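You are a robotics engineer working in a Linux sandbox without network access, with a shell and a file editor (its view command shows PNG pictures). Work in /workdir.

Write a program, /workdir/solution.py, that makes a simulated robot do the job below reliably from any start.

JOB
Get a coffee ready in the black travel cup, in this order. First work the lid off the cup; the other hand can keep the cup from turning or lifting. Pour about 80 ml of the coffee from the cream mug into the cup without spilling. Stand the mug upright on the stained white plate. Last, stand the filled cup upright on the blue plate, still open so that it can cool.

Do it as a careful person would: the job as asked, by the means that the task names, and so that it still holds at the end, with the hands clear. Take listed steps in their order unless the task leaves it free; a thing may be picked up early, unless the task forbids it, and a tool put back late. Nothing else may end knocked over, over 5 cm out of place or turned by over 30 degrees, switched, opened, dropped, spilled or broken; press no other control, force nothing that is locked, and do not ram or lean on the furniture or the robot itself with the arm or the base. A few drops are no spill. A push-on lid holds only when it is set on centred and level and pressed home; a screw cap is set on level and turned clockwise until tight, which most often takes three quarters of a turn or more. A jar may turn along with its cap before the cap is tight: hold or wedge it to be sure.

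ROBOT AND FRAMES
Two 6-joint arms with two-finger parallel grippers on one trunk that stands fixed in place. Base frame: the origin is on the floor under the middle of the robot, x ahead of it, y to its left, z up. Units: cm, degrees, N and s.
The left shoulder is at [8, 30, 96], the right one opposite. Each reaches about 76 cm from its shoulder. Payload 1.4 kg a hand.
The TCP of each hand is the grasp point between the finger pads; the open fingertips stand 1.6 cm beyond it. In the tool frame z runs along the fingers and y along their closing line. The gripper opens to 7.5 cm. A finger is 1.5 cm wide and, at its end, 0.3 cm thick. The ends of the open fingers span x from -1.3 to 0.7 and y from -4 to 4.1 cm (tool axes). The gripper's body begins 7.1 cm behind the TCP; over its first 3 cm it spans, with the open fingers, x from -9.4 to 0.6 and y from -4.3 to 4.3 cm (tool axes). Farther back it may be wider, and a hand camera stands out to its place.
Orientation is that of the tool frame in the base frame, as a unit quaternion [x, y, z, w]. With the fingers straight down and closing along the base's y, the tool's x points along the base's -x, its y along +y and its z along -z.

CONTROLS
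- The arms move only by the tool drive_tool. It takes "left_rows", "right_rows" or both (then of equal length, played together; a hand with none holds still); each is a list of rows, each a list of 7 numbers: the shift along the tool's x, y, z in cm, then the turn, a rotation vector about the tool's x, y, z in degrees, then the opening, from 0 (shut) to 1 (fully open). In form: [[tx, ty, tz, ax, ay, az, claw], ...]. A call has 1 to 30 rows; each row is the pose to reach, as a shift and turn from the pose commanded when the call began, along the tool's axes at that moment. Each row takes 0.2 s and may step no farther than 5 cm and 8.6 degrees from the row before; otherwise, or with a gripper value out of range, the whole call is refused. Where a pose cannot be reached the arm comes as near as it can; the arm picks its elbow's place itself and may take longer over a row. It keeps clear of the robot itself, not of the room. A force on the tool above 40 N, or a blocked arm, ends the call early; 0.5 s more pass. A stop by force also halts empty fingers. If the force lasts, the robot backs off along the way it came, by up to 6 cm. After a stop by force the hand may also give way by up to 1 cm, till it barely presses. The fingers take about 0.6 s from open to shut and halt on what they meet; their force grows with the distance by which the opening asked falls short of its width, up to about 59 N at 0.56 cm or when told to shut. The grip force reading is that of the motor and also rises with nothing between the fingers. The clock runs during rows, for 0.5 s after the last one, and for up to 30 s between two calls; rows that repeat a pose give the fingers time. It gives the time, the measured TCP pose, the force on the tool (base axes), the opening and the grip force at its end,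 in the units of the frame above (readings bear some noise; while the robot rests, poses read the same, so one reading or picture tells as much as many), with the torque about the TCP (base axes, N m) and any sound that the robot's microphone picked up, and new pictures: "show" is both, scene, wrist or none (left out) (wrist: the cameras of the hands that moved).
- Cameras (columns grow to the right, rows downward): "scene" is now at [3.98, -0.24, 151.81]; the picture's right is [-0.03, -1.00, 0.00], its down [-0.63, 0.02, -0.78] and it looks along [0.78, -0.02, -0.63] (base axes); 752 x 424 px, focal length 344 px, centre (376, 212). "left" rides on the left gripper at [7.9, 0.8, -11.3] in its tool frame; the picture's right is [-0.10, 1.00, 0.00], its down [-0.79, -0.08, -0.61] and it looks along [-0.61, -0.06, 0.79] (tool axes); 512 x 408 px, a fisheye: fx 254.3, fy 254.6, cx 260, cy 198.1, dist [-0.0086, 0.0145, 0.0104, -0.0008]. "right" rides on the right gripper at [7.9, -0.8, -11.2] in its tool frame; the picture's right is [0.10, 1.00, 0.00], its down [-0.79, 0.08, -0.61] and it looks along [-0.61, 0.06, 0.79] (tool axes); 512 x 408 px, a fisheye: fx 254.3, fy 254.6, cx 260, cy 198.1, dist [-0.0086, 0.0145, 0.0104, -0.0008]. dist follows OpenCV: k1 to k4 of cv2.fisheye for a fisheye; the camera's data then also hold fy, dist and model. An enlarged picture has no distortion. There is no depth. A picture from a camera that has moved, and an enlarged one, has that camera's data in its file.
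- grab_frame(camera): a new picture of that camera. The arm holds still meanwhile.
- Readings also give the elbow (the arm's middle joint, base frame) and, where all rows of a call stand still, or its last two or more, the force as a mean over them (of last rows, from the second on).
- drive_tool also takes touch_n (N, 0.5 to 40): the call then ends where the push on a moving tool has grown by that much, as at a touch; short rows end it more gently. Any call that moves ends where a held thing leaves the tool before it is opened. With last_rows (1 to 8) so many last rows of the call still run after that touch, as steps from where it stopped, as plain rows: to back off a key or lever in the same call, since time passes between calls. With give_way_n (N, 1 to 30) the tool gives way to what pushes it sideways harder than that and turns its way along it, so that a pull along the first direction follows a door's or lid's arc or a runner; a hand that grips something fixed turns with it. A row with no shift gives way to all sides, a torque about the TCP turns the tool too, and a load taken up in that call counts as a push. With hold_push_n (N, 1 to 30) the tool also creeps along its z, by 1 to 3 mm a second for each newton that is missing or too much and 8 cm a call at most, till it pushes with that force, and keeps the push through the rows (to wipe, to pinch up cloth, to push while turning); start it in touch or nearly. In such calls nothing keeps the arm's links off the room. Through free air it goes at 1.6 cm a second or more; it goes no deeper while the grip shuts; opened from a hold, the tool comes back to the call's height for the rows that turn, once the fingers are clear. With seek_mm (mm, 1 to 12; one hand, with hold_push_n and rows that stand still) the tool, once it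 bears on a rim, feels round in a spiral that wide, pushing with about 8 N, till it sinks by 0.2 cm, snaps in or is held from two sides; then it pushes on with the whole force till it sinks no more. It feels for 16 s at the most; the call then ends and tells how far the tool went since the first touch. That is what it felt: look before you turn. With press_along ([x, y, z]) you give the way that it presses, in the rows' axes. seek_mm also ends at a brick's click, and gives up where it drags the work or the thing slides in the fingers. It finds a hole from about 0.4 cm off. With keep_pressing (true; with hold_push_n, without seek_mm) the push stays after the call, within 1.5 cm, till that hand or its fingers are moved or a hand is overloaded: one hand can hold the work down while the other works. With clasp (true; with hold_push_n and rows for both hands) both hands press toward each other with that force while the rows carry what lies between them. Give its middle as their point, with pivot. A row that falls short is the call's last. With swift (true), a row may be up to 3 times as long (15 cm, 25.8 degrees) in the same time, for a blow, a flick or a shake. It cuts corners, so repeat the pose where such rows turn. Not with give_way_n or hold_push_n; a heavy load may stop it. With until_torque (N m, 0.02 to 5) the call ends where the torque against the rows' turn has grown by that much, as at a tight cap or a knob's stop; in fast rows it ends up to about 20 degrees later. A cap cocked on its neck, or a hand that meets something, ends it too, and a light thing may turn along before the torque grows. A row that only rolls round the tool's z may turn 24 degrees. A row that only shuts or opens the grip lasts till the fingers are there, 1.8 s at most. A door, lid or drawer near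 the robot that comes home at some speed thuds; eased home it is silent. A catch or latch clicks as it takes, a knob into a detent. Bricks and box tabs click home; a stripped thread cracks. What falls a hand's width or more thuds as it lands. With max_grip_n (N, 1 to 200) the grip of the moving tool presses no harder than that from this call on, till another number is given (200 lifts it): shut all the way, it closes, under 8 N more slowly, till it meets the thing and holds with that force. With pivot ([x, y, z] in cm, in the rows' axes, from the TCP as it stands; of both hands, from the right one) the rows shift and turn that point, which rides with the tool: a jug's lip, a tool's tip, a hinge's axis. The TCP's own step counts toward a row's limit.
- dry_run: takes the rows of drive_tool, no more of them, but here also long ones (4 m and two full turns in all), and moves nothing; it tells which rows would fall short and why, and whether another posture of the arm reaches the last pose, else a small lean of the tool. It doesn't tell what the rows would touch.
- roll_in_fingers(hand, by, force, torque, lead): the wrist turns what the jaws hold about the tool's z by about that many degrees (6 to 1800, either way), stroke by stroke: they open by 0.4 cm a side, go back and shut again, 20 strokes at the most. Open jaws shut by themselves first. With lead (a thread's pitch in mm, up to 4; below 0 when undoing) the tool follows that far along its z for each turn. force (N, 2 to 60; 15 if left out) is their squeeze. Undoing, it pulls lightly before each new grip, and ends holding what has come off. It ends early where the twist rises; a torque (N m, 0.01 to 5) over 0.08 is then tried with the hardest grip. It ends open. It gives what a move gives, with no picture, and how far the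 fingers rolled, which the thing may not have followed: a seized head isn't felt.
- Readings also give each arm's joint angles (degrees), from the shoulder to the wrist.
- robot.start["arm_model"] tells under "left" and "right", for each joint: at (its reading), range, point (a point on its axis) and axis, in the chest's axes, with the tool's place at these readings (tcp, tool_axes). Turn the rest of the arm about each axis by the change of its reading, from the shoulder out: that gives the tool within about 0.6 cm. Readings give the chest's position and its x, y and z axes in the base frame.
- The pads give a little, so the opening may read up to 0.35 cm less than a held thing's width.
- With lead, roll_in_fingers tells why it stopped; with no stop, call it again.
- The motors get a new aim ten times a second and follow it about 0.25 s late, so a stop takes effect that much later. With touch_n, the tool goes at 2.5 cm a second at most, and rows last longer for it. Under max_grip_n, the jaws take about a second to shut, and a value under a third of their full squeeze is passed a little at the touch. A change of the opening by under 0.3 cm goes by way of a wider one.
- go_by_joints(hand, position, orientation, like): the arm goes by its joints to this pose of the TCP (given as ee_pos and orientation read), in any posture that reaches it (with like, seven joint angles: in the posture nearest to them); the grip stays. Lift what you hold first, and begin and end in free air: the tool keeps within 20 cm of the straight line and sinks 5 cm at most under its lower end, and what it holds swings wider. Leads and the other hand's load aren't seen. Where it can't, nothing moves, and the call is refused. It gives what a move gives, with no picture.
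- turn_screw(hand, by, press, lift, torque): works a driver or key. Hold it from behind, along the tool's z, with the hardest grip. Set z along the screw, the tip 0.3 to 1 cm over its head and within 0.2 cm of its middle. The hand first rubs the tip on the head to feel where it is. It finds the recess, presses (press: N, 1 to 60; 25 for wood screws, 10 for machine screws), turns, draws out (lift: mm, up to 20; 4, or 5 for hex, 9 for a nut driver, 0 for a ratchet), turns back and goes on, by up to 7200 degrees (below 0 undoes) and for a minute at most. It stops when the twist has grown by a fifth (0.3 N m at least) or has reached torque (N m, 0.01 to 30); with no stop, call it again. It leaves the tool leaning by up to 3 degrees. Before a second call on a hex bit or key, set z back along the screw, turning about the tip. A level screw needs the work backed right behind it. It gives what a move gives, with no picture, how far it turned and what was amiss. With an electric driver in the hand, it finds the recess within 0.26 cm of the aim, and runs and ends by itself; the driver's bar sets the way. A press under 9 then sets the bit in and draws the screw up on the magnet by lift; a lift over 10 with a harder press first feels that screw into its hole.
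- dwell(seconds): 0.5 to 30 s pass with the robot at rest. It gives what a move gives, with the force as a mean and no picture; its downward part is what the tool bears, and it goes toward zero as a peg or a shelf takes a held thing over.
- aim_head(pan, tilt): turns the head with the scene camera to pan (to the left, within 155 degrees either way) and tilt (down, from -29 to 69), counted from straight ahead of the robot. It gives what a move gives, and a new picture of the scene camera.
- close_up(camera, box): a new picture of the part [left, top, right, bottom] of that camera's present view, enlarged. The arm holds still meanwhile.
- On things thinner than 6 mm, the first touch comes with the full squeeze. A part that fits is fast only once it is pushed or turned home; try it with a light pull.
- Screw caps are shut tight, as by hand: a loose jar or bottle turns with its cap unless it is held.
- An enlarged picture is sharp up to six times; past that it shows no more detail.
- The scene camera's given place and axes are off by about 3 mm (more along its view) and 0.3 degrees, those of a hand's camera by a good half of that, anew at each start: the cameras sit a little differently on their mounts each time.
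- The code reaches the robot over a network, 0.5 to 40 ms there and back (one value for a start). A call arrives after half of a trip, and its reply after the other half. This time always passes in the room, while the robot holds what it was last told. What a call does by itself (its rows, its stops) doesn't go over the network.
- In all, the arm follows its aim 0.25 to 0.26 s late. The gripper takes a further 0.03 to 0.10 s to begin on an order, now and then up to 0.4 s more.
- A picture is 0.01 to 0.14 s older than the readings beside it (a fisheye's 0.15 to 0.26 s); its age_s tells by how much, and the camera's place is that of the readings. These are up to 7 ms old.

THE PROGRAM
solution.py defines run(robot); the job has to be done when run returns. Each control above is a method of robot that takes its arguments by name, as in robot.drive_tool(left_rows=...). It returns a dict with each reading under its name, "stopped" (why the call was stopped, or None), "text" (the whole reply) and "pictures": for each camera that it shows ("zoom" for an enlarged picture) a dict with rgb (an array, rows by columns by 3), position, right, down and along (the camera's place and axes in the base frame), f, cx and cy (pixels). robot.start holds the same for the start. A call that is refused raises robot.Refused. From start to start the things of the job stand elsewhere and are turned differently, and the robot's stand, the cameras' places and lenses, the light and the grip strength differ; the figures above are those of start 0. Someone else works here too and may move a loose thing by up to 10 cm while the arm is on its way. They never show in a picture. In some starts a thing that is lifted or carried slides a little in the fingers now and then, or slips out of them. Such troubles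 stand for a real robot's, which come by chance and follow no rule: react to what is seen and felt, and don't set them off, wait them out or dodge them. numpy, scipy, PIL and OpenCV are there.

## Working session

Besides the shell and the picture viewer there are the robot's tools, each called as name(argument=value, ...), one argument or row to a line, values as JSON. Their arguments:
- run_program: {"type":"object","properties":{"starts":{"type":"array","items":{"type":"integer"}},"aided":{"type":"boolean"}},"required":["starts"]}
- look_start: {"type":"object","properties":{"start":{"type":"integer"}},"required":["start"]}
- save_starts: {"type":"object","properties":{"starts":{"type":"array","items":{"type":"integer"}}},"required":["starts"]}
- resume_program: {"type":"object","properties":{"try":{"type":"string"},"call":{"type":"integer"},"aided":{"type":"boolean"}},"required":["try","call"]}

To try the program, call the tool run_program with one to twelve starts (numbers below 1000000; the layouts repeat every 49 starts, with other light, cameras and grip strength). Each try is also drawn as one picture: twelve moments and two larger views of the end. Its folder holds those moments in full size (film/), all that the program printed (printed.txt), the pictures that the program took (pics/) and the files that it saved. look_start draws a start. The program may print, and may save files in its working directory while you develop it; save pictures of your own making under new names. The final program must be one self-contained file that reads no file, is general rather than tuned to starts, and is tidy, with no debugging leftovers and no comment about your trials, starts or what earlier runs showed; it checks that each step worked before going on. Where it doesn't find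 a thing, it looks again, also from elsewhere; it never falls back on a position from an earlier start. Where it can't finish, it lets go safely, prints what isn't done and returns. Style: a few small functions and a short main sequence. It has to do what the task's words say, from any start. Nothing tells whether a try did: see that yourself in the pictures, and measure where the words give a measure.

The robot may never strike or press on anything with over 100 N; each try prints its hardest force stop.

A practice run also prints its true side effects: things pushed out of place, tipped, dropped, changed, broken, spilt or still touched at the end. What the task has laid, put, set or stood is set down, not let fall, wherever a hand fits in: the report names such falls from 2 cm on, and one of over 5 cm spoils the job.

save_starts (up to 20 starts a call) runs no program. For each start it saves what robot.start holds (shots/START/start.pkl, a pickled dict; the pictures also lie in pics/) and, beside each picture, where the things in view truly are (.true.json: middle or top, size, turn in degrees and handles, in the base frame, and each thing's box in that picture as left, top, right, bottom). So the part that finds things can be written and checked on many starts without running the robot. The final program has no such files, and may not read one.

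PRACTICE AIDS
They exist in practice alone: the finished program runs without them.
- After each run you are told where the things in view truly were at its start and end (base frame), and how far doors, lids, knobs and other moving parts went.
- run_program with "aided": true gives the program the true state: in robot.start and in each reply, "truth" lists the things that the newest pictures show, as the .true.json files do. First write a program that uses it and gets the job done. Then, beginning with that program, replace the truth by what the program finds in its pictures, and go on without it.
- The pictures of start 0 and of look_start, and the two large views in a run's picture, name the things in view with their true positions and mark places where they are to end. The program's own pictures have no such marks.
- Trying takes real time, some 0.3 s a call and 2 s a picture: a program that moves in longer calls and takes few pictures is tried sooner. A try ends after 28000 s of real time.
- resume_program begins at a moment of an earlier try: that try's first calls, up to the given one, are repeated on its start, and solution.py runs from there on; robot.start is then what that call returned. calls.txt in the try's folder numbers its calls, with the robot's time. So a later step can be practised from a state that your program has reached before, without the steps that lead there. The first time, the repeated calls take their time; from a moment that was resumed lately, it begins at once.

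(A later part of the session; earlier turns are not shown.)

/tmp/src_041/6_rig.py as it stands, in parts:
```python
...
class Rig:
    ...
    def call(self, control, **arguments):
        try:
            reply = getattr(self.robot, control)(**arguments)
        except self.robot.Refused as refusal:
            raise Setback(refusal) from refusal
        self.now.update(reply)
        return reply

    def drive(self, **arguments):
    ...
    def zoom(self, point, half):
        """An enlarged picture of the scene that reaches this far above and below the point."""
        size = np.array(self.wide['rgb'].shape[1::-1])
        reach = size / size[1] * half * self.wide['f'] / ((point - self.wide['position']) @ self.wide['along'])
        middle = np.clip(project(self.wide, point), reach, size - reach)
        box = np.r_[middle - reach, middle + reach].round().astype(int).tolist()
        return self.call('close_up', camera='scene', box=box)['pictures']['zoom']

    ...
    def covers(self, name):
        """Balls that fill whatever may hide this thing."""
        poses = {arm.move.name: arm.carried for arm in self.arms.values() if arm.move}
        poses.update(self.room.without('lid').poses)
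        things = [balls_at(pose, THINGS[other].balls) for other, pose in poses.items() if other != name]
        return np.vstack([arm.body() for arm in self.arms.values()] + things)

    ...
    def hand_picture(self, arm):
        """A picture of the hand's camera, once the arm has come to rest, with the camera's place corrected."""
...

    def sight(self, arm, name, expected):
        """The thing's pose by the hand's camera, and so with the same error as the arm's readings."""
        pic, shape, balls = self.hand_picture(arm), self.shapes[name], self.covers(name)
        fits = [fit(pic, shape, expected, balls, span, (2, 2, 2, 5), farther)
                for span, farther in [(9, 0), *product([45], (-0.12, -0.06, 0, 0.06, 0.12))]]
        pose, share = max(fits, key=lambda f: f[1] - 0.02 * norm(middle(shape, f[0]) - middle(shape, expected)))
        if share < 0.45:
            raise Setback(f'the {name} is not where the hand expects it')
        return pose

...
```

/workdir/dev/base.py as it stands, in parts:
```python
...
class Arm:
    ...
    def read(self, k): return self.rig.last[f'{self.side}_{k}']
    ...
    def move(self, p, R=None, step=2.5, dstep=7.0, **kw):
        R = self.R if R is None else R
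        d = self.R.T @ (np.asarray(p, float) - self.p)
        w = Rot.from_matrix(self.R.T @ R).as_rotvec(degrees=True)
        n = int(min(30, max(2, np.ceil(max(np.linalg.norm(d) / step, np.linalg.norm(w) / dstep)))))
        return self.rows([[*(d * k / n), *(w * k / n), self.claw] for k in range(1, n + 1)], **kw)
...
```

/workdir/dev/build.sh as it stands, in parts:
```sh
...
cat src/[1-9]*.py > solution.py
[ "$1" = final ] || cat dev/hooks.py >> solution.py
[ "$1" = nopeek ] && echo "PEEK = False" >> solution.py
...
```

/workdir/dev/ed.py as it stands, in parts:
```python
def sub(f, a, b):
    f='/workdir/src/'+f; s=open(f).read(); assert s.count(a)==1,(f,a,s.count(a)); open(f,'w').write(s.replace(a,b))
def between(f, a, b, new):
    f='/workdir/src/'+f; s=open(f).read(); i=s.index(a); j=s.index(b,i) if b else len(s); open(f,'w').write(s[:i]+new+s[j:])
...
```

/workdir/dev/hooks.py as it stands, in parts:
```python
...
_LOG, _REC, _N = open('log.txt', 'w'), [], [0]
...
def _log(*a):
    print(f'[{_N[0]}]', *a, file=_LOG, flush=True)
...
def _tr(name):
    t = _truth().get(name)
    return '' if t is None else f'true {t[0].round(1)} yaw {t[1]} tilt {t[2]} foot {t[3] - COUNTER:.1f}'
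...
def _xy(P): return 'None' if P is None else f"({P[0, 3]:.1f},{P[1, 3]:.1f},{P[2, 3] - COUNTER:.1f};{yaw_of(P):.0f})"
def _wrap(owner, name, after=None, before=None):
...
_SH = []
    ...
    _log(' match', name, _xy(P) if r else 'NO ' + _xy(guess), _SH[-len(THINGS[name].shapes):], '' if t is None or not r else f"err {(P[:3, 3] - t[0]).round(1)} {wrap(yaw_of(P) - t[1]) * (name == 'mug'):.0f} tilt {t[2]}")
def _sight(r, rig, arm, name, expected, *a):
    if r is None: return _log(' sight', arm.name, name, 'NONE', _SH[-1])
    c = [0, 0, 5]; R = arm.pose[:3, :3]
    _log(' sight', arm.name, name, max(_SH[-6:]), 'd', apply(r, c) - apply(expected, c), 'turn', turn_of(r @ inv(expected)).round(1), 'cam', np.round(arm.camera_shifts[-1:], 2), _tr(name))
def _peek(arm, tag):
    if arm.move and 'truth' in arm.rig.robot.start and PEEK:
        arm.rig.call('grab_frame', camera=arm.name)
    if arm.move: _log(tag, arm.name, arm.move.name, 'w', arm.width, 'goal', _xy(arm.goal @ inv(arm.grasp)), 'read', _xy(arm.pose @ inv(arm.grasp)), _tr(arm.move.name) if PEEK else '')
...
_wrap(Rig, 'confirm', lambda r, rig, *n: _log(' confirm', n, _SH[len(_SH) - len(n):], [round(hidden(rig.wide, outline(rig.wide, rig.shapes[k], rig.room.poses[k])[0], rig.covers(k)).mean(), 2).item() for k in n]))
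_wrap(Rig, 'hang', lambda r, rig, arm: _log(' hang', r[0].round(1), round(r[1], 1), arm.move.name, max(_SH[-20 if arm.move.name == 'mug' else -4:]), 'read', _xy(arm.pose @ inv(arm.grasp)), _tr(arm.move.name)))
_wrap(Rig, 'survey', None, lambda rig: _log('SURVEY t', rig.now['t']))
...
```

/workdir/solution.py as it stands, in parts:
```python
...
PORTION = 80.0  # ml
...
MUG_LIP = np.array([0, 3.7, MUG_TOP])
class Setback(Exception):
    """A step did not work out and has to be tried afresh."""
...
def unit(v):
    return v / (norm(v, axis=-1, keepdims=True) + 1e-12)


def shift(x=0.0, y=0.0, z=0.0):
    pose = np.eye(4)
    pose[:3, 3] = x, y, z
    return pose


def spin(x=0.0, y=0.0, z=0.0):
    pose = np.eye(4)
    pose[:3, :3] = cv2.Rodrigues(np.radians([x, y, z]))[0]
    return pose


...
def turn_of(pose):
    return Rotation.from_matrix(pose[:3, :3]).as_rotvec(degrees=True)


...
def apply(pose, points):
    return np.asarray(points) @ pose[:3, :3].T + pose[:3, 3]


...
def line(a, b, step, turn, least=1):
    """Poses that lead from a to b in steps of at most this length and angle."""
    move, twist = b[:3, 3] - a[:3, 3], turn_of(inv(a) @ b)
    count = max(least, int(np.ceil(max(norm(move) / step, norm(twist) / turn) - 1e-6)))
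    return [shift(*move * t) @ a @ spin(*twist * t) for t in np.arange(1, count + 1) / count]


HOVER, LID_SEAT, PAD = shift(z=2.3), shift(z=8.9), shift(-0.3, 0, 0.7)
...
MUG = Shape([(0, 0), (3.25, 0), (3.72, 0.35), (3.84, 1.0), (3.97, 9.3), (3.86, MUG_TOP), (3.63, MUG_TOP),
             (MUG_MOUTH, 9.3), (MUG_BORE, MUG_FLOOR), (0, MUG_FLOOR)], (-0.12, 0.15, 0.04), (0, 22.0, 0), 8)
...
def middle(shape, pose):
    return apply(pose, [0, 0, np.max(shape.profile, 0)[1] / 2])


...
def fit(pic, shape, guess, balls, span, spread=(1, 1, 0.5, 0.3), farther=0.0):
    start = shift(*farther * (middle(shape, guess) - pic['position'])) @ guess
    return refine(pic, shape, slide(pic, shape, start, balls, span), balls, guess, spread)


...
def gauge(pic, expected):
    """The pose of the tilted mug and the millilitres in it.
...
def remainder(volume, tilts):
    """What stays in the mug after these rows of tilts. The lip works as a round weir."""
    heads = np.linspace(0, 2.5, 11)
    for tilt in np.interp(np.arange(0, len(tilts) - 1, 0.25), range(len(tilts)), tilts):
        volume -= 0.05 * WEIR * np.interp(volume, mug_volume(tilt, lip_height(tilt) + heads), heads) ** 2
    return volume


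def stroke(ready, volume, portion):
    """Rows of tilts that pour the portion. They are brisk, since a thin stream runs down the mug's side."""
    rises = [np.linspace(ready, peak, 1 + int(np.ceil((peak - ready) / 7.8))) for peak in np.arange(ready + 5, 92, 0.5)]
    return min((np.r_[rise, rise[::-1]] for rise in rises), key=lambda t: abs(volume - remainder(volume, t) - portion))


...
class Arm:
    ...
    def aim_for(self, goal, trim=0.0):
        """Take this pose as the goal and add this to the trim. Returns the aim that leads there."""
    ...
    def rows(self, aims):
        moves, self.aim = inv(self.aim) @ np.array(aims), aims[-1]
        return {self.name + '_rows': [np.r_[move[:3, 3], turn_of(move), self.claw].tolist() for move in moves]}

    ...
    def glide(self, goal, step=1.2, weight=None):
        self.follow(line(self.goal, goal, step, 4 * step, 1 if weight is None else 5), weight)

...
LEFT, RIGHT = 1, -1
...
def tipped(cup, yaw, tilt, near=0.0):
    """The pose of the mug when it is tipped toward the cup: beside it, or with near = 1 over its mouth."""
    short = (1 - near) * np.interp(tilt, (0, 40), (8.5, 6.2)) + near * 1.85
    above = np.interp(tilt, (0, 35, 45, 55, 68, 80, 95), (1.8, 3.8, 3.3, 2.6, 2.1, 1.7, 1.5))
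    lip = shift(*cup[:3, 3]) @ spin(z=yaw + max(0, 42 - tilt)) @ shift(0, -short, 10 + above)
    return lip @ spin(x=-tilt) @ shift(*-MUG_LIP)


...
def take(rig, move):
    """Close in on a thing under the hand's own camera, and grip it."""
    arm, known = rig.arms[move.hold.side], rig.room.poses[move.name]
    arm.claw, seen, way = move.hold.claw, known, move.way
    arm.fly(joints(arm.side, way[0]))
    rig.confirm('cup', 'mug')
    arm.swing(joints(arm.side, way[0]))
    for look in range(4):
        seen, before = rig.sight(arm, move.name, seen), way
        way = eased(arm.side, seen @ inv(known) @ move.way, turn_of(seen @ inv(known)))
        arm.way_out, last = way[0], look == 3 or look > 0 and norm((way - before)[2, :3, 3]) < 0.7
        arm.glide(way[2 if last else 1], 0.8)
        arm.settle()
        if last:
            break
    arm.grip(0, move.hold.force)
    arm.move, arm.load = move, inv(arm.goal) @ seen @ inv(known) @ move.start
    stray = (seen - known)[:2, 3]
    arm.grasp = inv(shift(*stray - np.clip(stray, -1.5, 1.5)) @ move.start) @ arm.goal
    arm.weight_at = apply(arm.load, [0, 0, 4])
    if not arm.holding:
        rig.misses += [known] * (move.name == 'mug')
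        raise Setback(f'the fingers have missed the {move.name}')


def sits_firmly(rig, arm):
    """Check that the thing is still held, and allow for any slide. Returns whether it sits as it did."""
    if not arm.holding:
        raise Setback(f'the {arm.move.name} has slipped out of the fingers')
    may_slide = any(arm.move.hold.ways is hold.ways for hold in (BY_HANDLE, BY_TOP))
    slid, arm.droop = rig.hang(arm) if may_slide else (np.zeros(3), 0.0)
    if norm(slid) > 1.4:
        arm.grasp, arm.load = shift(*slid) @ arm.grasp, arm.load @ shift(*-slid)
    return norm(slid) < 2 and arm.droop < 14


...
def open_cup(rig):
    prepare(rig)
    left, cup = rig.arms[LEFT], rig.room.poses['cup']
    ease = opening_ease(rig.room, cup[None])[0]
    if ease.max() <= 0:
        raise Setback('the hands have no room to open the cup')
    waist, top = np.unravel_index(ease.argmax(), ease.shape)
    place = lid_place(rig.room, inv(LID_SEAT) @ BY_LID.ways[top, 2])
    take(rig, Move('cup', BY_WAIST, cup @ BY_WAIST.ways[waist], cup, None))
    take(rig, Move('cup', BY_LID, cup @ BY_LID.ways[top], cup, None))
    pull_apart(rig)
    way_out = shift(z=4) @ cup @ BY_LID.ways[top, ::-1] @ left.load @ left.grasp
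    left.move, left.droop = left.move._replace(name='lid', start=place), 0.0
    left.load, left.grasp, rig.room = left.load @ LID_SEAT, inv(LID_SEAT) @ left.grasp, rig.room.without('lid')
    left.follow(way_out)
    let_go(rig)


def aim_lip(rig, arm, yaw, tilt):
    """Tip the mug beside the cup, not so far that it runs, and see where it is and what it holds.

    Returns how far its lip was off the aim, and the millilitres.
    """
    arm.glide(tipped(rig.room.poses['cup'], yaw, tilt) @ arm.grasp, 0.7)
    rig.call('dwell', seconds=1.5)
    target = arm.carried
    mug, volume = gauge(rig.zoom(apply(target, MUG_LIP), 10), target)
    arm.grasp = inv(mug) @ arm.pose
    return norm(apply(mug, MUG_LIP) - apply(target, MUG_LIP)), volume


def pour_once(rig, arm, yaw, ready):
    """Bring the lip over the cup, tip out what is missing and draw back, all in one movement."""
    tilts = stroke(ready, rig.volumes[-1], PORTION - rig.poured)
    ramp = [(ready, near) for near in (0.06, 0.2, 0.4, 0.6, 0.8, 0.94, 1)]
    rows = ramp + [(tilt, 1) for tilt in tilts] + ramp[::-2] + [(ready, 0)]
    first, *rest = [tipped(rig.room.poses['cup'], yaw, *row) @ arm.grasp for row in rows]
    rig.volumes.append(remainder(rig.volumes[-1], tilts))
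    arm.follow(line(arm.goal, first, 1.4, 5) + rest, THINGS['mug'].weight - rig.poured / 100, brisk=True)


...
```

resume_program(
  try="042_start108",
  call=160,
  aided=true,
)

```text
start 108: the program ran to its end; ended at 280 s after 5 calls; force stops 0; side effects: used mug tipped; used mug is still touched; picture: runs/044_start108/film.png
truly, at the start (base frame, cm): travel cup middle [46.3, -7.9, 96.4], turned 108.0 degrees; mug middle [58.4, 3.4, 96.1], turned -94.0 degrees; side plate middle [48.2, 24.9, 92.4], turned -134.0 degrees; side plate middle [52.1, -38.8, 92.4], turned 98.0 degrees; travel cup lid middle [46.3, -7.9, 101.0], turned 108.0 degrees; coffee drawer middle [57.6, -43.5, 75.9], slid to 0.0 (shut 0.0, open 38.0); utensil drawer middle [57.6, 21.5, 75.9], slid to 0.0 (shut 0.0, open 38.0); coffee pod middle [66.5, 30.5, 93.6], turned -90.0 degrees; pod jar middle [69.0, 49.0, 97.5], turned -28.0 degrees; pod jar lid middle [69.0, 49.0, 102.8], turned -28.0 degrees; food can middle [73.0, 39.0, 96.8], turned -90.0 degrees
truly, at the end (base frame, cm): travel cup middle [45.9, -7.5, 96.4], turned 110.0 degrees; mug middle [59.0, -3.7, 101.5], turned 102.0 degrees; side plate middle [48.2, 24.9, 92.4], turned -134.0 degrees; side plate middle [52.1, -38.8, 92.4], turned 98.0 degrees; travel cup lid middle [41.9, 3.0, 92.1], turned 163.0 degrees; cereal bowl middle [79.0, 19.0, 94.8], turned -90.0 degrees; coffee pod middle [66.5, 30.5, 93.6], turned -90.0 degrees; sponge middle [88.0, 6.0, 93.0]; utensil drawer middle [57.6, 21.5, 75.9], slid to 0.0 (shut 0.0, open 38.0); coffee pod middle [74.0, 30.5, 93.6], turned -50.0 degrees; teaspoon middle [93.0, -5.0, 92.1], turned -20.0 degrees; can lid middle [73.0,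 39.0, 102.4], turned -90.0 degrees; food can middle [73.0, 39.0, 96.8], turned -90.0 degrees; tumbler middle [100.0, 13.0, 96.0], turned -90.0 degrees
truly, parts that move: coffee drawer slides from 0 (shut) to 380 (open) mm: 0 at the start, 0 to 0 on the way, 0 at the end; utensil drawer slides from 0 (shut) to 380 (open) mm: 0 at the start, 0 to 0 on the way, 0 at the end
```

```bash
cd /workdir && cat runs/044_start108/log.txt | cut -c1-330; ls runs/044_start108/pics/*.png; python - <<'EOF'
import cv2,glob,numpy as np
f=sorted(glob.glob('/workdir/runs/044_start108/pics/*left.png'))
cv2.imwrite('/workdir/pics/m.png',np.hstack([cv2.resize(cv2.imread(x),None,fx=1.4,fy=1.4) for x in f]))
EOF
```

```text
[2]  sight left cup 0.94 d [-0.55  0.2   0.04] turn [ 1.2 -2.5  0. ] cam [] true [45.9 -7.5 91.4] yaw 0 tilt 0 foot 0.0
[2] lip in cup [-0.05 -7.73 11.52] [{'name': 'mug', 'centre': [59.4, -4.5, 102.5], 'size': [11.6, 7.8, 9.5], 'yaw': 97.0, 'tilt': 52, 'foot_top_z': [96.3, 108.8], 'handles': [[58.1, 0.8, 102.8]]}]
[5]  sight left cup 0.92 d [-0.43  0.56  0.36] turn [ 1.6 -2.9  0. ] cam [] true [45.9 -7.5 91.4] yaw 0 tilt 0 foot 0.0
[5] lip in cup [-0.01 -7.67 11.66] [{'name': 'mug', 'centre': [59.0, -3.7, 101.5], 'size': [11.6, 7.8, 9.5], 'yaw': 102.0, 'tilt': 38, 'foot_top_z': [95.1, 107.9], 'handles': [[57.5, 1.5, 101.9]]}]
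[5] END real 18 sim 280.1
runs/044_start108/pics/192_zoom.png
runs/044_start108/pics/194_left.png
runs/044_start108/pics/197_left.png
```

View /workdir/pics/m.png

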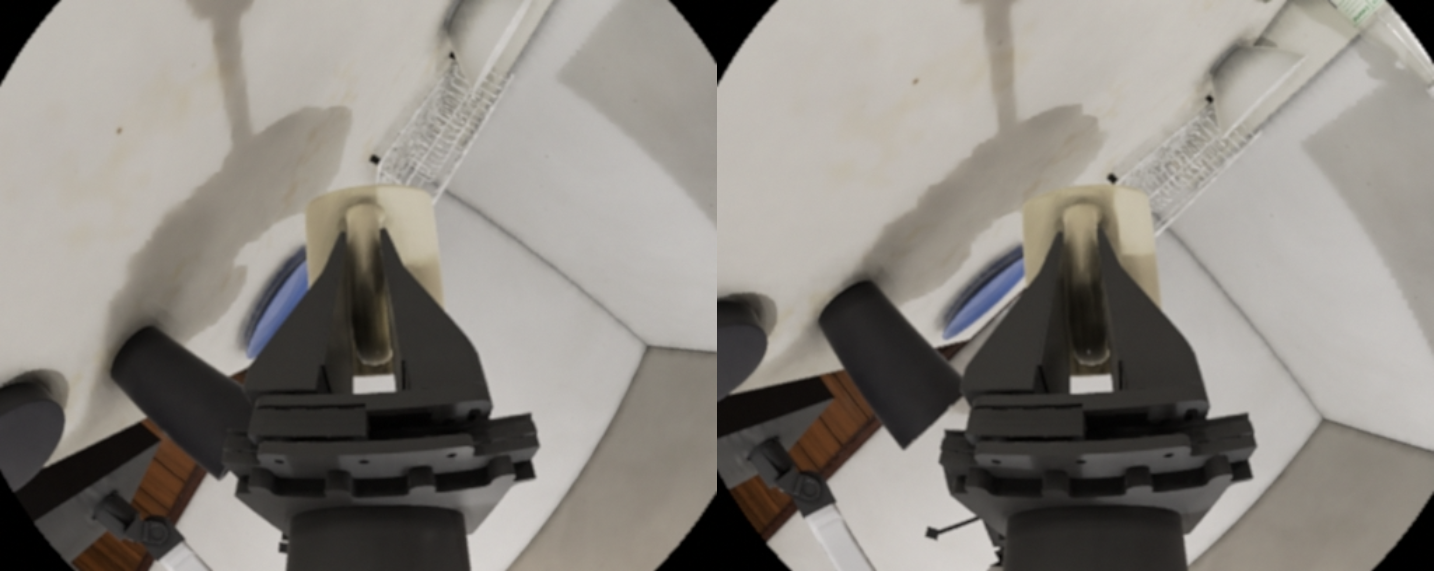

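```bash
cd /workdir; python - <<'EOF'
exec(open('dev/ed.py').read())
between(R,"    def sight(self","\n\n\x00","") if 0 else None
s=open(R).read()
i=s.index("    def sight(self")
s=s[:i]+'''    def sight(self, pic, name, expected):
        """A standing thing's pose by a hand's camera, and so with the same error as the arm's readings, or None."""
        shape, balls = self.shapes[name], self.covers(name)
        fits = [fit(pic, shape, expected, balls, span, (2, 2, 2, 5), farther)
                for span, farther in [(9, 0), *product([45], (-0.12, -0.06, 0, 0.06, 0.12))]]
        pose, share = max(fits, key=lambda f: f[1] - 0.02 * norm(middle(shape, f[0]) - middle(shape, expected)))
        return pose if share > 0.45 else None

    def hang(self, pic, arm):
        """The pose in the tool's frame of what the hand holds, by its camera, or None. It may have slid or swung."""
        shape, balls = self.shapes[arm.move.name], self.covers(arm.move.name)
        guesses = [arm.pose @ PAD @ spin(y=angle) @ inv(PAD) @ arm.load @ shift(z=-drop)
                   for drop in (0, 1.5, 3, 4.5) for angle in ((0, 10, 20, 30, 40) if shape is MUG else [0])]
        fits = [fit(pic, shape, guess, balls, 12, (1, 0.7, 1, 5)) for guess in guesses]
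        pose, share = max(fits, key=lambda f: f[1] - 0.004 * abs(turn_of(inv(arm.pose) @ f[0] @ inv(arm.load))[1]))
        return inv(arm.pose) @ pose if share > 0.55 else None


'''
open(R,'w').write(s)
sub(S,'''        seen, before = rig.sight(arm, move.name, seen), way
''','''        seen, before = rig.sight(rig.hand_picture(arm), move.name, seen), way
        if seen is None:
            raise Setback(f'the {move.name} is not where the hand expects it')
''')
sub(S,'''    slid, arm.droop = rig.hang(arm) if may_slide else (np.zeros(3), 0.0)
    if norm(slid) > 1.4:
''','''    load, slid = rig.hang(rig.hand_picture(arm), arm) if may_slide else None, np.zeros(3)
    if load is not None:
        slid, arm.droop = ((inv(load) - inv(arm.load)) @ PAD)[:3, 3], max(0, turn_of(load @ inv(arm.load))[1])
    if norm(slid) > 1.4:
''')
sub(S,"arm.weight_at = apply(arm.load, [0, 0, 4])","arm.weight_at, arm.droop = apply(arm.load, [0, 0, 4]), 0.0")
sub(S,"left.move, left.droop = left.move._replace(name='lid', start=place), 0.0","left.move = left.move._replace(name='lid', start=place)")
s=open(S).read()
i,j=s.index("def aim_lip"),s.index("def pour_once")
s=s[:i]+'''def side_view(rig, arm):
    """Where the mug's lip is by the hand's camera, which sees mug and cup side by side, or None."""
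    pic, cup = rig.hand_picture(arm), rig.room.poses['cup']
    seen, load = rig.sight(pic, 'cup', cup), rig.hang(pic, arm)
    return None if seen is None or load is None else apply(cup @ inv(seen) @ arm.pose @ load, MUG_LIP)


def aim_lip(rig, arm, yaw, tilt):
    """Tip the mug beside the cup, not so far that it runs, and see where it is and what it holds.

    The head tells in which direction the lip lies, and the side view how far away.
    Returns how far the lip was off the aim, and the millilitres.
    """
    arm.glide(tipped(rig.room.poses['cup'], yaw, tilt) @ arm.grasp, 0.7)
    target, from_side = apply(arm.carried, MUG_LIP), side_view(rig, arm)
    pic = rig.zoom(target, 10)
    mug, volume = gauge(pic, arm.carried)
    if from_side is not None:
        ray = unit(apply(mug, MUG_LIP) - pic['position'])
        mug = shift(*ray * np.clip(ray @ (from_side - apply(mug, MUG_LIP)), -1.2, 2.5)) @ mug
    arm.grasp = inv(mug) @ arm.pose
    return norm(apply(mug, MUG_LIP) - target), volume


'''+s[j:]
open(S,'w').write(s)
H='dev/hooks.py'; s=open(H).read()
i,j=s.index("def _sight("),s.index("def _peek")
s=s[:i]+'''def _sight(r, rig, pic, name, expected, *a):
    arm = rig.arms[LEFT if 'left' in pic['file'] else RIGHT]
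    if r is None: return _log(' sight', arm.name, name, 'NONE', max(_SH[-6:]))
    c = [0, 0, 5]
    _log(' sight', arm.name, name, max(_SH[-6:]), 'd', apply(r, c) - apply(expected, c), 'turn', turn_of(r @ inv(expected)).round(1), 'cam', np.round(arm.camera_shifts[-1:], 2), _tr(name))
def _hang(r, rig, pic, arm):
    _REC.append(dict(kind='hang', n=_N[0], result=r))
    _log(' hang', 'NONE' if r is None else (((inv(r) - inv(arm.load)) @ PAD)[:3, 3].round(1), turn_of(r @ inv(arm.load)).round(0)), arm.move.name, max(_SH[-20 if arm.move.name == 'mug' else -4:]), 'read', _xy(arm.pose @ inv(arm.grasp)))
'''+s[j:]
i=s.index("_wrap(Rig, 'hang'"); j=s.index("\n",i)
s=s[:i]+"_wrap(Rig, 'hang', _hang); _wrap(None, 'side_view', lambda r, *a: _REC.append(dict(kind='side', n=_N[0], result=r)))"+s[j:]
open(H,'w').write(s)
EOF
cat > dev/split.py <<'EOF'
def _look(rig, arm, tag, yaw):
    T = {t['name']: t for t in rig.now['truth']}
    _REC.append(dict(kind='look', n=_N[0], tag=tag, yaw=yaw, mug=T.get('mug'), cup=T.get('travel cup'), known=rig.room.poses['cup'], goal=arm.goal, pose=arm.pose, grasp=arm.grasp, lag=arm.lag))
def pour_once(rig, arm, yaw, ready):
    rig.call('grab_frame', camera='scene'); _look(rig, arm, 'ready', yaw)
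    def go(rows, tag, w=None):
        goals = [tipped(rig.room.poses['cup'], yaw, *row) @ arm.grasp for row in rows]
        ws = np.linspace(arm.weight, w or arm.weight, len(goals) + 1)[1:]; aims = [arm.aim]
        for g, arm.weight in zip(goals, ws): aims += line(aims[-1], arm.aim_for(g), 4.8, 8.5)
        rig.drive(**arm.rows(aims[1:]), show='scene'); _look(rig, arm, tag, yaw)
    tilts = stroke(ready, rig.volumes[-1], PORTION - rig.poured); n = len(tilts) // 2
    rig.volumes.append(remainder(rig.volumes[-1], tilts))
    go([(ready, near) for near in (0.06, 0.2, 0.4, 0.6, 0.8, 0.94, 1)], 'ramp', 4.25)
    go([(t, 1) for t in tilts[:n]], 'peak', 4.08)
    go([(t, 1) for t in tilts[n:]], 'back', 3.9)
    go([(ready, near) for near in (1, 0.8, 0.4, 0.06, 0)], 'out', 3.7)
    raise KeyError('stop here')
EOF
tail -c 200 src/6_rig.py | cat -A | tail -5; dev/build.sh nopeek; cat dev/split.py >> solution.py; python -m py_compile solution.py
```

```text
        if share < 0.55:$
            return np.zeros(3), arm.droop$
        return ((inv(pose) @ arm.pose - inv(arm.load)) @ PAD)[:3, 3], max(0, droop(pose))$
$
$
1418 solution.pyTraceback (most recent call last):
  File "<stdin>", line 3, in <module>
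FileNotFoundError: [Errno 2] No such file or directory: '6_rig.py'
```

run_program(
  starts=[108,99,107,76,110,111,112,113,115,116,117,20],
  aided=true,
)

```text
start 108: the program ran to its end; ended at 247 s after 141 calls; force stops 0; side effects: used mug is still touched; picture: runs/045_start108/film.png
truly, at the start (base frame, cm): travel cup middle [46.3, -7.9, 96.4], turned 108.0 degrees; mug middle [58.4, 3.4, 96.1], turned -94.0 degrees; side plate middle [48.2, 24.9, 92.4], turned -134.0 degrees; side plate middle [52.1, -38.8, 92.4], turned 98.0 degrees; travel cup lid middle [46.3, -7.9, 101.0], turned 108.0 degrees; coffee drawer middle [57.6, -43.5, 75.9], slid to 0.0 (shut 0.0, open 38.0); utensil drawer middle [57.6, 21.5, 75.9], slid to 0.0 (shut 0.0, open 38.0); coffee pod middle [66.5, 30.5, 93.6], turned -90.0 degrees; pod jar middle [69.0, 49.0, 97.5], turned -28.0 degrees; pod jar lid middle [69.0, 49.0, 102.8], turned -28.0 degrees; food can middle [73.0, 39.0, 96.8], turned -90.0 degrees
truly, at the end (base frame, cm): travel cup middle [45.7, -7.5, 96.4], turned 109.0 degrees; mug middle [53.4, 2.6, 98.9], turned 141.0 degrees; side plate middle [48.2, 24.9, 92.4], turned -134.0 degrees; side plate middle [52.1, -38.8, 92.4], turned 98.0 degrees; travel cup lid middle [42.3, 3.0, 92.1], turned 158.0 degrees; utensil drawer middle [57.6, 21.5, 75.9], slid to 0.0 (shut 0.0, open 38.0); cereal bowl middle [79.0, 19.0, 94.8], turned -90.0 degrees; coffee pod middle [74.0, 30.5, 93.6], turned -50.0 degrees; sponge middle [88.0, 6.0, 93.0]; food can middle [73.0, 39.0, 96.8], turned -90.0 degrees; can lid middle [73.0, 39.0, 102.4], turned -90.0 degrees
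truly, parts that move: coffee drawer slides from 0 (shut) to 380 (open) mm: 0 at the start, 0 to 0 on the way, 0 at the end; utensil drawer slides from 0 (shut) to 380 (open) mm: 0 at the start, 0 to 0 on the way, 0 at the end
^^^^^^^^^^^^^^^^^^^
  File "solution.py", line 1435, in pour_once
    raise KeyError('stop here')
KeyError: 'stop here'

start 99: the program ran to its end; ended at 294 s after 172 calls; force stops 0; side effects: used mug is still touched; picture: runs/045_start99/film.png
truly, at the start (base frame, cm): travel cup middle [62.2, -15.1, 96.4], turned 100.0 degrees; mug middle [52.9, 8.5, 96.1], turned 81.0 degrees; side plate middle [49.7, 32.8, 92.4], turned 5.0 degrees; side plate middle [46.8, -42.7, 92.4], turned -45.0 degrees; utensil drawer middle [57.6, 21.5, 75.9], slid to 0.0 (shut 0.0, open 38.0); coffee drawer middle [57.6, -43.5, 75.9], slid to 0.0 (shut 0.0, open 38.0); travel cup lid middle [62.2, -15.1, 101.0], turned 100.0 degrees; coffee pod middle [66.5, 30.5, 93.6], turned -90.0 degrees; pod jar middle [69.0, 49.0, 97.5], turned -28.0 degrees; coffee pod middle [74.0, 30.5, 93.6], turned -50.0 degrees; food can middle [73.0, 39.0, 96.8], turned -90.0 degrees
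truly, at the end (base frame, cm): travel cup middle [49.1, -10.9, 96.4], turned 101.0 degrees; mug middle [55.0, -0.3, 98.5], turned 143.0 degrees; side plate middle [49.7, 32.8, 92.4], turned 5.0 degrees; side plate middle [46.8, -42.7, 92.4], turned -45.0 degrees; travel cup lid middle [44.1, 0.0, 92.1], turned 155.0 degrees; utensil drawer middle [57.6, 21.5, 75.9], slid to 0.0 (shut 0.0, open 38.0); coffee pod middle [66.5, 30.5, 93.6], turned -90.0 degrees; cereal bowl middle [79.0, 19.0, 94.8], turned -90.0 degrees; coffee pod middle [74.0, 30.5, 93.6], turned -50.0 degrees; sponge middle [88.0, 6.0, 93.0]; food can middle [73.0, 39.0, 96.8], turned -90.0 degrees; can lid middle [73.0, 39.0, 102.4], turned -90.0 degrees
truly, parts that move: utensil drawer slides from 0 (shut) to 380 (open) mm: 0 at the start, 0 to 0 on the way, 0 at the end; coffee drawer slides from 0 (shut) to 380 (open) mm: 0 at the start, 0 to 0 on the way, 0 at the end
^^^^^^^^^^^^^^^^^^^
  File "solution.py", line 1435, in pour_once
    raise KeyError('stop here')
KeyError: 'stop here'

start 107: the program ran to its end; ended at 281 s after 174 calls; force stops 0; side effects: used mug is still touched; picture: runs/045_start107/film.png
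truly, at the start (base frame, cm): travel cup middle [59.5, 0.8, 96.4], turned -35.0 degrees; mug middle [42.0, 10.6, 96.1], turned 72.0 degrees; side plate middle [48.9, 34.2, 92.4], turned 105.0 degrees; side plate middle [44.7, -27.1, 92.4], turned -6.0 degrees; utensil drawer middle [57.6, 31.5, 75.9], slid to 0.0 (shut 0.0, open 38.0); coffee pod middle [66.5, 40.5, 93.6], turned -90.0 degrees; travel cup lid middle [59.5, 0.8, 101.0], turned -35.0 degrees
truly, at the end (base frame, cm): travel cup middle [41.7, 1.7, 96.4], turned -39.0 degrees; mug middle [46.2, 13.3, 99.3], turned 150.0 degrees; side plate middle [48.9, 34.2, 92.4], turned 105.0 degrees; side plate middle [44.7, -27.1, 92.4], turned -6.0 degrees; utensil drawer middle [57.6, 31.5, 75.9], slid to 0.0 (shut 0.0, open 38.0); coffee pod middle [66.5, 40.5, 93.6], turned -90.0 degrees; travel cup lid middle [42.7, 53.3, 92.1], turned -3.0 degrees; cereal bowl middle [79.0, 29.0, 94.8], turned -90.0 degrees; coffee pod middle [74.0, 40.5, 93.6], turned -50.0 degrees
truly, parts that move: utensil drawer slides from 0 (shut) to 380 (open) mm: 0 at the start, 0 to 0 on the way, 0 at the end; coffee drawer slides from 0 (shut) to 380 (open) mm: 0 at the start, 0 to 0 on the way, 0 at the end
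^^^^^^^^^^^^^^^^^^^
  File "solution.py", line 1435, in pour_once
    raise KeyError('stop here')
KeyError: 'stop here'

start 76: the program ran to its end; ended at 305 s after 177 calls; force stops 0; side effects: used mug is still touched; picture: runs/045_start76/film.png
truly, at the start (base frame, cm): travel cup middle [62.2, 1.4, 96.4], turned 93.0 degrees; mug middle [58.4, 14.7, 96.1], turned -1.0 degrees; side plate middle [48.3, 36.2, 92.4], turned 147.0 degrees; side plate middle [56.3, -21.4, 92.4], turned -145.0 degrees; coffee drawer middle [57.6, -33.5, 75.9], slid to 0.0 (shut 0.0, open 38.0); utensil drawer middle [57.6, 31.5, 75.9], slid to 0.0 (shut 0.0, open 38.0); coffee pod middle [66.5, 40.5, 93.6], turned -90.0 degrees; travel cup lid middle [62.2, 1.4, 101.0], turned 93.0 degrees
truly, at the end (base frame, cm): travel cup middle [41.4, 0.9, 96.4], turned 94.0 degrees; mug middle [44.6, 11.8, 98.9], turned 153.0 degrees; side plate middle [48.3, 36.2, 92.4], turned 147.0 degrees; side plate middle [56.3, -21.4, 92.4], turned -145.0 degrees; travel cup lid middle [42.1, -15.1, 92.1], turned 102.0 degrees; utensil drawer middle [57.6, 31.5, 75.9], slid to 0.0 (shut 0.0, open 38.0); coffee pod middle [66.5, 40.5, 93.6], turned -90.0 degrees; cereal bowl middle [79.0, 29.0, 94.8], turned -90.0 degrees; coffee pod middle [74.0, 40.5, 93.6], turned -50.0 degrees
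truly, parts that move: coffee drawer slides from 0 (shut) to 380 (open) mm: 0 at the start, 0 to 0 on the way, 0 at the end; utensil drawer slides from 0 (shut) to 380 (open) mm: 0 at the start, 0 to 0 on the way, 0 at the end
^^^^^^^^^^^^^^^^^^^
  File "solution.py", line 1435, in pour_once
    raise KeyError('stop here')
KeyError: 'stop here'

start 110: the program ran to its end; ended at 299 s after 176 calls; force stops 0; side effects: used mug is still touched; picture: runs/045_start110/film.png
truly, at the start (base frame, cm): travel cup middle [51.0, 2.2, 96.4], turned 46.0 degrees; mug middle [67.5, 14.0, 96.1], turned 65.0 degrees; side plate middle [58.0, 39.1, 92.4], turned -9.0 degrees; side plate middle [62.3, -19.9, 92.4], turned -84.0 degrees; coffee drawer middle [67.6, -33.5, 75.9], slid to 0.0 (shut 0.0, open 38.0); utensil drawer middle [67.6, 31.5, 75.9], slid to 0.0 (shut 0.0, open 38.0); travel cup lid middle [51.0, 2.2, 101.0], turned 46.0 degrees; coffee pod middle [76.5, 40.5, 93.6], turned -90.0 degrees
truly, at the end (base frame, cm): travel cup middle [50.2, 1.9, 96.4], turned 44.0 degrees; mug middle [54.2, 13.8, 99.2], turned 149.0 degrees; side plate middle [58.0, 39.1, 92.4], turned -9.0 degrees; side plate middle [62.3, -19.9, 92.4], turned -84.0 degrees; utensil drawer middle [67.6, 31.5, 75.9], slid to 0.0 (shut 0.0, open 38.0); coffee pod middle [76.5, 40.5, 93.6], turned -90.0 degrees; travel cup lid middle [54.0, 57.7, 92.1], turned 102.0 degrees; cereal bowl middle [89.0, 29.0, 94.8], turned -90.0 degrees; coffee pod middle [84.0, 40.5, 93.6], turned -50.0 degrees
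truly, parts that move: coffee drawer slides from 0 (shut) to 380 (open) mm: 0 at the start, 0 to 0 on the way, 0 at the end; utensil drawer slides from 0 (shut) to 380 (open) mm: 0 at the start, 0 to 0 on the way, 0 at the end
Setback: the fingers have missed the mug.
^^^^^^^^^^^^^^^^^^^
  File "solution.py", line 1435, in pour_once
    raise KeyError('stop here')
KeyError: 'stop here'

start 111: the program ran to its end; ended at 301 s after 173 calls; force stops 0; side effects: used mug is still touched; picture: runs/045_start111/film.png
truly, at the start (base frame, cm): travel cup middle [48.5, -1.2, 96.4], turned -40.0 degrees; mug middle [49.4, 12.4, 96.1], turned -138.0 degrees; side plate middle [48.5, 41.7, 92.4], turned -87.0 degrees; side plate middle [54.9, -19.2, 92.4], turned -77.0 degrees; coffee drawer middle [57.6, -33.5, 75.9], slid to 0.0 (shut 0.0, open 38.0); utensil drawer middle [57.6, 31.5, 75.9], slid to 0.0 (shut 0.0, open 38.0); travel cup lid middle [48.5, -1.2, 101.0], turned -40.0 degrees; coffee pod middle [66.5, 40.5, 93.6], turned -90.0 degrees; coffee pod middle [74.0, 40.5, 93.6], turned -50.0 degrees
truly, at the end (base frame, cm): travel cup middle [41.7, 4.6, 96.4], turned -39.0 degrees; mug middle [45.2, 16.6, 99.0], turned 157.0 degrees; side plate middle [48.5, 41.7, 92.4], turned -87.0 degrees; side plate middle [54.9, -19.2, 92.4], turned -77.0 degrees; travel cup lid middle [42.8, -8.3, 92.1], turned 32.0 degrees; utensil drawer middle [57.6, 31.5, 75.9], slid to 0.0 (shut 0.0, open 38.0); coffee pod middle [66.5, 40.5, 93.6], turned -90.0 degrees; coffee pod middle [74.0, 40.5, 93.6], turned -50.0 degrees; cereal bowl middle [79.0, 29.0, 94.8], turned -90.0 degrees; food can middle [73.0, 49.0, 96.8], turned -90.0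 degrees
truly, parts that move: coffee drawer slides from 0 (shut) to 380 (open) mm: 0 at the start, 0 to 0 on the way, 0 at the end; utensil drawer slides from 0 (shut) to 380 (open) mm: 0 at the start, 0 to 0 on the way, 0 at the end
^^^^^^^^^^^^^^^^^^^
  File "solution.py", line 1435, in pour_once
    raise KeyError('stop here')
KeyError: 'stop here'

start 112: the program ran to its end; ended at 250 s after 140 calls; force stops 0; side effects: used mug is still touched; picture: runs/045_start112/film.png
truly, at the start (base frame, cm): travel cup middle [60.1, -8.9, 96.4], turned 143.0 degrees; mug middle [73.3, 7.8, 96.1], turned 159.0 degrees; side plate middle [62.0, 30.9, 92.4], turned -65.0 degrees; side plate middle [65.2, -37.1, 92.4], turned 68.0 degrees; travel cup lid middle [60.1, -8.9, 101.0], turned 143.0 degrees; utensil drawer middle [72.6, 26.5, 75.9], slid to 0.0 (shut 0.0, open 38.0); coffee drawer middle [72.6, -38.5, 75.9], slid to 0.0 (shut 0.0, open 38.0); coffee pod middle [81.5, 35.5, 93.6], turned -90.0 degrees
truly, at the end (base frame, cm): travel cup middle [57.0, -10.1, 96.4], turned 144.0 degrees; mug middle [60.3, 2.0, 98.4], turned 157.0 degrees; side plate middle [62.0, 30.9, 92.4], turned -65.0 degrees; side plate middle [65.2, -37.1, 92.4], turned 68.0 degrees; utensil drawer middle [72.6, 26.5, 75.9], slid to 0.0 (shut 0.0, open 38.0); coffee pod middle [81.5, 35.5, 93.6], turned -90.0 degrees; cereal bowl middle [94.0, 24.0, 94.8], turned -90.0 degrees
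truly, parts that move: utensil drawer slides from 0 (shut) to 380 (open) mm: 0 at the start, 0 to 0 on the way, 0 at the end; coffee drawer slides from 0 (shut) to 380 (open) mm: 0 at the start, 0 to 0 on the way, 0 at the end
^^^^^^^^^^^^^^^^^^^
  File "solution.py", line 1435, in pour_once
    raise KeyError('stop here')
KeyError: 'stop here'

start 113: the program ran to its end; ended at 424 s after 243 calls; force stops 0; side effects: used mug is still touched; picture: runs/045_start113/film.png
truly, at the start (base frame, cm): travel cup middle [59.2, 0.2, 96.4], turned 114.0 degrees; mug middle [42.1, 4.9, 96.1], turned -36.0 degrees; side plate middle [43.1, 26.8, 92.4], turned -91.0 degrees; side plate middle [50.3, -27.7, 92.4], turned 52.0 degrees; coffee pod middle [61.5, 35.5, 93.6], turned -90.0 degrees; utensil drawer middle [52.6, 26.5, 75.9], slid to 0.0 (shut 0.0, open 38.0); coffee pod middle [69.0, 35.5, 93.6], turned -50.0 degrees; can lid middle [68.0, 44.0, 102.4], turned -90.0 degrees; food can middle [68.0, 44.0, 96.8], turned -90.0 degrees; coffee drawer middle [52.6, -38.5, 75.9], slid to 0.0 (shut 0.0, open 38.0); travel cup lid middle [59.2, 0.2, 101.0], turned 114.0 degrees; pod jar lid middle [64.0, 54.0, 102.8], turned -28.0 degrees; pod jar middle [64.0, 54.0, 97.5], turned -28.0 degrees; dish brush middle [63.5, -58.5, 93.4], turned -90.0 degrees; cereal bowl middle [74.0, 24.0, 94.8], turned -90.0 degrees
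truly, at the end (base frame, cm): travel cup middle [41.1, 2.5, 96.4], turned 110.0 degrees; mug middle [45.6, 14.1, 101.3], turned 148.0 degrees; side plate middle [43.1, 26.8, 92.4], turned -91.0 degrees; side plate middle [50.3, -27.7, 92.4], turned 52.0 degrees; coffee pod middle [61.5, 35.5, 93.6], turned -90.0 degrees; utensil drawer middle [52.6, 26.5, 75.9], slid to 0.0 (shut 0.0, open 38.0); travel cup lid middle [38.6, -13.3, 92.1], turned 117.0 degrees; coffee pod middle [69.0, 35.5, 93.6], turned -50.0 degrees; cereal bowl middle [74.0, 24.0, 94.8], turned -90.0 degrees; can lid middle [68.0, 44.0, 102.4], turned -90.0 degrees; food can middle [68.0, 44.0, 96.8], turned -90.0 degrees; sponge middle [83.0, 11.0, 93.0]; pod jar lid middle [64.0, 54.0, 102.8], turned -28.0 degrees; pod jar middle [64.0, 54.0, 97.5], turned -28.0 degrees
truly, parts that move: utensil drawer slides from 0 (shut) to 380 (open) mm: 0 at the start, 0 to 0 on the way, 0 at the end; coffee drawer slides from 0 (shut) to 380 (open) mm: 0 at the start, 0 to 0 on the way, 0 at the end
Setback: the cup is no longer where it was.
Setback: the mug hangs too loosely in the fingers.
^^^^^^^^^^^^^^^^^^^
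  File "solution.py", line 1435, in pour_once
    raise KeyError('stop here')
KeyError: 'stop here'

start 115: the program ran to its end; ended at 340 s after 208 calls; force stops 0; side effects: used mug is still touched; picture: runs/045_start115/film.png
truly, at the start (base frame, cm): travel cup middle [55.7, 4.2, 96.4], turned -65.0 degrees; mug middle [43.5, 14.5, 96.1], turned 67.0 degrees; side plate middle [53.0, 33.0, 92.4], turned -90.0 degrees; side plate middle [51.6, -27.4, 92.4], turned -103.0 degrees; utensil drawer middle [57.6, 31.5, 75.9], slid to 0.0 (shut 0.0, open 38.0); coffee drawer middle [57.6, -33.5, 75.9], slid to 0.0 (shut 0.0, open 38.0); coffee pod middle [66.5, 40.5, 93.6], turned -90.0 degrees; travel cup lid middle [55.7, 4.2, 101.0], turned -65.0 degrees; coffee pod middle [74.0, 40.5, 93.6], turned -50.0 degrees
truly, at the end (base frame, cm): travel cup middle [45.8, 2.0, 96.4], turned -76.0 degrees; mug middle [49.7, 13.3, 99.3], turned 151.0 degrees; side plate middle [53.0, 33.0, 92.4], turned -90.0 degrees; side plate middle [51.6, -27.4, 92.4], turned -103.0 degrees; travel cup lid middle [42.4, 12.2, 92.1], turned -35.0 degrees; utensil drawer middle [57.6, 31.5, 75.9], slid to 0.0 (shut 0.0, open 38.0); coffee pod middle [66.5, 40.5, 93.6], turned -90.0 degrees; cereal bowl middle [79.0, 29.0, 94.8], turned -90.0 degrees; coffee pod middle [74.0, 40.5, 93.6], turned -50.0 degrees; sponge middle [88.0, 16.0, 93.0]; food can middle [73.0, 49.0, 96.8], turned -90.0 degrees; can lid middle [73.0, 49.0, 102.4], turned -90.0 degrees
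truly, parts that move: utensil drawer slides from 0 (shut) to 380 (open) mm: 0 at the start, 0 to 0 on the way, 0 at the end; coffee drawer slides from 0 (shut) to 380 (open) mm: 0 at the start, 0 to 0 on the way, 0 at the end
Setback: the mug hangs too loosely in the fingers.
^^^^^^^^^^^^^^^^^^^
  File "solution.py", line 1435, in pour_once
    raise KeyError('stop here')
KeyError: 'stop here'

start 116: the program ran to its end; ended at 307 s after 175 calls; force stops 0; side effects: used mug is still touched; picture: runs/045_start116/film.png
truly, at the start (base frame, cm): travel cup middle [54.0, -2.3, 96.4], turned -22.0 degrees; mug middle [55.7, 11.8, 96.1], turned 20.0 degrees; side plate middle [61.2, 34.2, 92.4], turned 81.0 degrees; side plate middle [70.9, -21.3, 92.4], turned -77.0 degrees; utensil drawer middle [67.6, 31.5, 75.9], slid to 0.0 (shut 0.0, open 38.0); coffee drawer middle [67.6, -33.5, 75.9], slid to 0.0 (shut 0.0, open 38.0); travel cup lid middle [54.0, -2.3, 101.0], turned -22.0 degrees; coffee pod middle [76.5, 40.5, 93.6], turned -90.0 degrees
truly, at the end (base frame, cm): travel cup middle [52.3, -9.2, 96.4], turned -19.0 degrees; mug middle [58.2, 2.1, 99.2], turned 144.0 degrees; side plate middle [61.2, 34.2, 92.4], turned 81.0 degrees; side plate middle [70.9, -21.3, 92.4], turned -77.0 degrees; utensil drawer middle [67.6, 31.5, 75.9], slid to 0.0 (shut 0.0, open 38.0); coffee pod middle [76.5, 40.5, 93.6], turned -90.0 degrees; cereal bowl middle [89.0, 29.0, 94.8], turned -90.0 degrees
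truly, parts that move: utensil drawer slides from 0 (shut) to 380 (open) mm: 0 at the start, 0 to 0 on the way, 0 at the end; coffee drawer slides from 0 (shut) to 380 (open) mm: 0 at the start, 0 to 0 on the way, 0 at the end
^^^^^^^^^^^^^^^^^^^
  File "solution.py", line 1435, in pour_once
    raise KeyError('stop here')
KeyError: 'stop here'

start 117: the program ran to its end; ended at 297 s after 177 calls; force stops 0; side effects: used mug is still touched; picture: runs/045_start117/film.png
truly, at the start (base frame, cm): travel cup middle [59.7, -2.6, 96.4], turned -139.0 degrees; mug middle [47.2, 1.3, 96.1], turned -111.0 degrees; side plate middle [49.1, 33.8, 92.4], turned 152.0 degrees; side plate middle [46.0, -27.3, 92.4], turned -71.0 degrees; utensil drawer middle [57.6, 31.5, 75.9], slid to 0.0 (shut 0.0, open 38.0); coffee pod middle [66.5, 40.5, 93.6], turned -90.0 degrees; travel cup lid middle [59.7, -2.6, 101.0], turned -139.0 degrees
truly, at the end (base frame, cm): travel cup middle [44.6, 1.0, 96.4], turned -134.0 degrees; mug middle [48.6, 12.7, 99.3], turned 151.0 degrees; side plate middle [49.1, 33.8, 92.4], turned 152.0 degrees; side plate middle [46.0, -27.3, 92.4], turned -71.0 degrees; utensil drawer middle [57.6, 31.5, 75.9], slid to 0.0 (shut 0.0, open 38.0); coffee pod middle [66.5, 40.5, 93.6], turned -90.0 degrees; cereal bowl middle [79.0, 29.0, 94.8], turned -90.0 degrees; travel cup lid middle [57.1, 51.6, 92.1], turned -59.0 degrees; coffee pod middle [74.0, 40.5, 93.6], turned -50.0 degrees; sponge middle [88.0, 16.0, 93.0]; food can middle [73.0, 49.0, 96.8], turned -90.0 degrees; can lid middle [73.0, 49.0, 102.4], turned -90.0 degrees
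truly, parts that move: utensil drawer slides from 0 (shut) to 380 (open) mm: 0 at the start, 0 to 0 on the way, 0 at the end; coffee drawer slides from 0 (shut) to 380 (open) mm: 0 at the start, 0 to 0 on the way, 0 at the end
^^^^^^^^^^^^^^^^^^^
  File "solution.py", line 1435, in pour_once
    raise KeyError('stop here')
KeyError: 'stop here'

start 20: the program ran to its end; ended at 448 s after 263 calls; force stops 0; side effects: none; picture: runs/045_start20/film.png
truly, at the start (base frame, cm): travel cup middle [51.7, -10.2, 96.4], turned -178.0 degrees; mug middle [42.0, 4.7, 96.1], turned -77.0 degrees; side plate middle [47.7, 29.0, 92.4], turned -99.0 degrees; side plate middle [52.0, -30.7, 92.4], turned -93.0 degrees; travel cup lid middle [51.7, -10.2, 101.0], turned -178.0 degrees; coffee drawer middle [57.6, -43.5, 75.9], slid to 0.0 (shut 0.0, open 38.0); pod jar lid middle [69.0, 49.0, 102.8], turned -28.0 degrees; pod jar middle [69.0, 49.0, 97.5], turned -28.0 degrees
truly, at the end (base frame, cm): travel cup middle [53.0, -29.7, 97.0], turned -175.0 degrees; mug middle [46.4, 28.6, 96.8], turned 139.0 degrees; side plate middle [47.7, 29.0, 92.4], turned -99.0 degrees; side plate middle [52.0, -30.7, 92.4], turned -93.0 degrees; travel cup lid middle [55.4, 43.8, 92.1], turned -130.0 degrees; pod jar lid middle [69.0, 49.0, 102.8], turned -28.0 degrees
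truly, parts that move: coffee drawer slides from 0 (shut) to 380 (open) mm: 0 at the start, 0 to 0 on the way, 0 at the end; utensil drawer slides from 0 (shut) to 380 (open) mm: 0 at the start, 0 to 0 on the way, 0 at the end
Setback: stopped in row 7 (left hand): the arm was blocked; the commanded pose is now the measured one.
About 80 ml poured.
```

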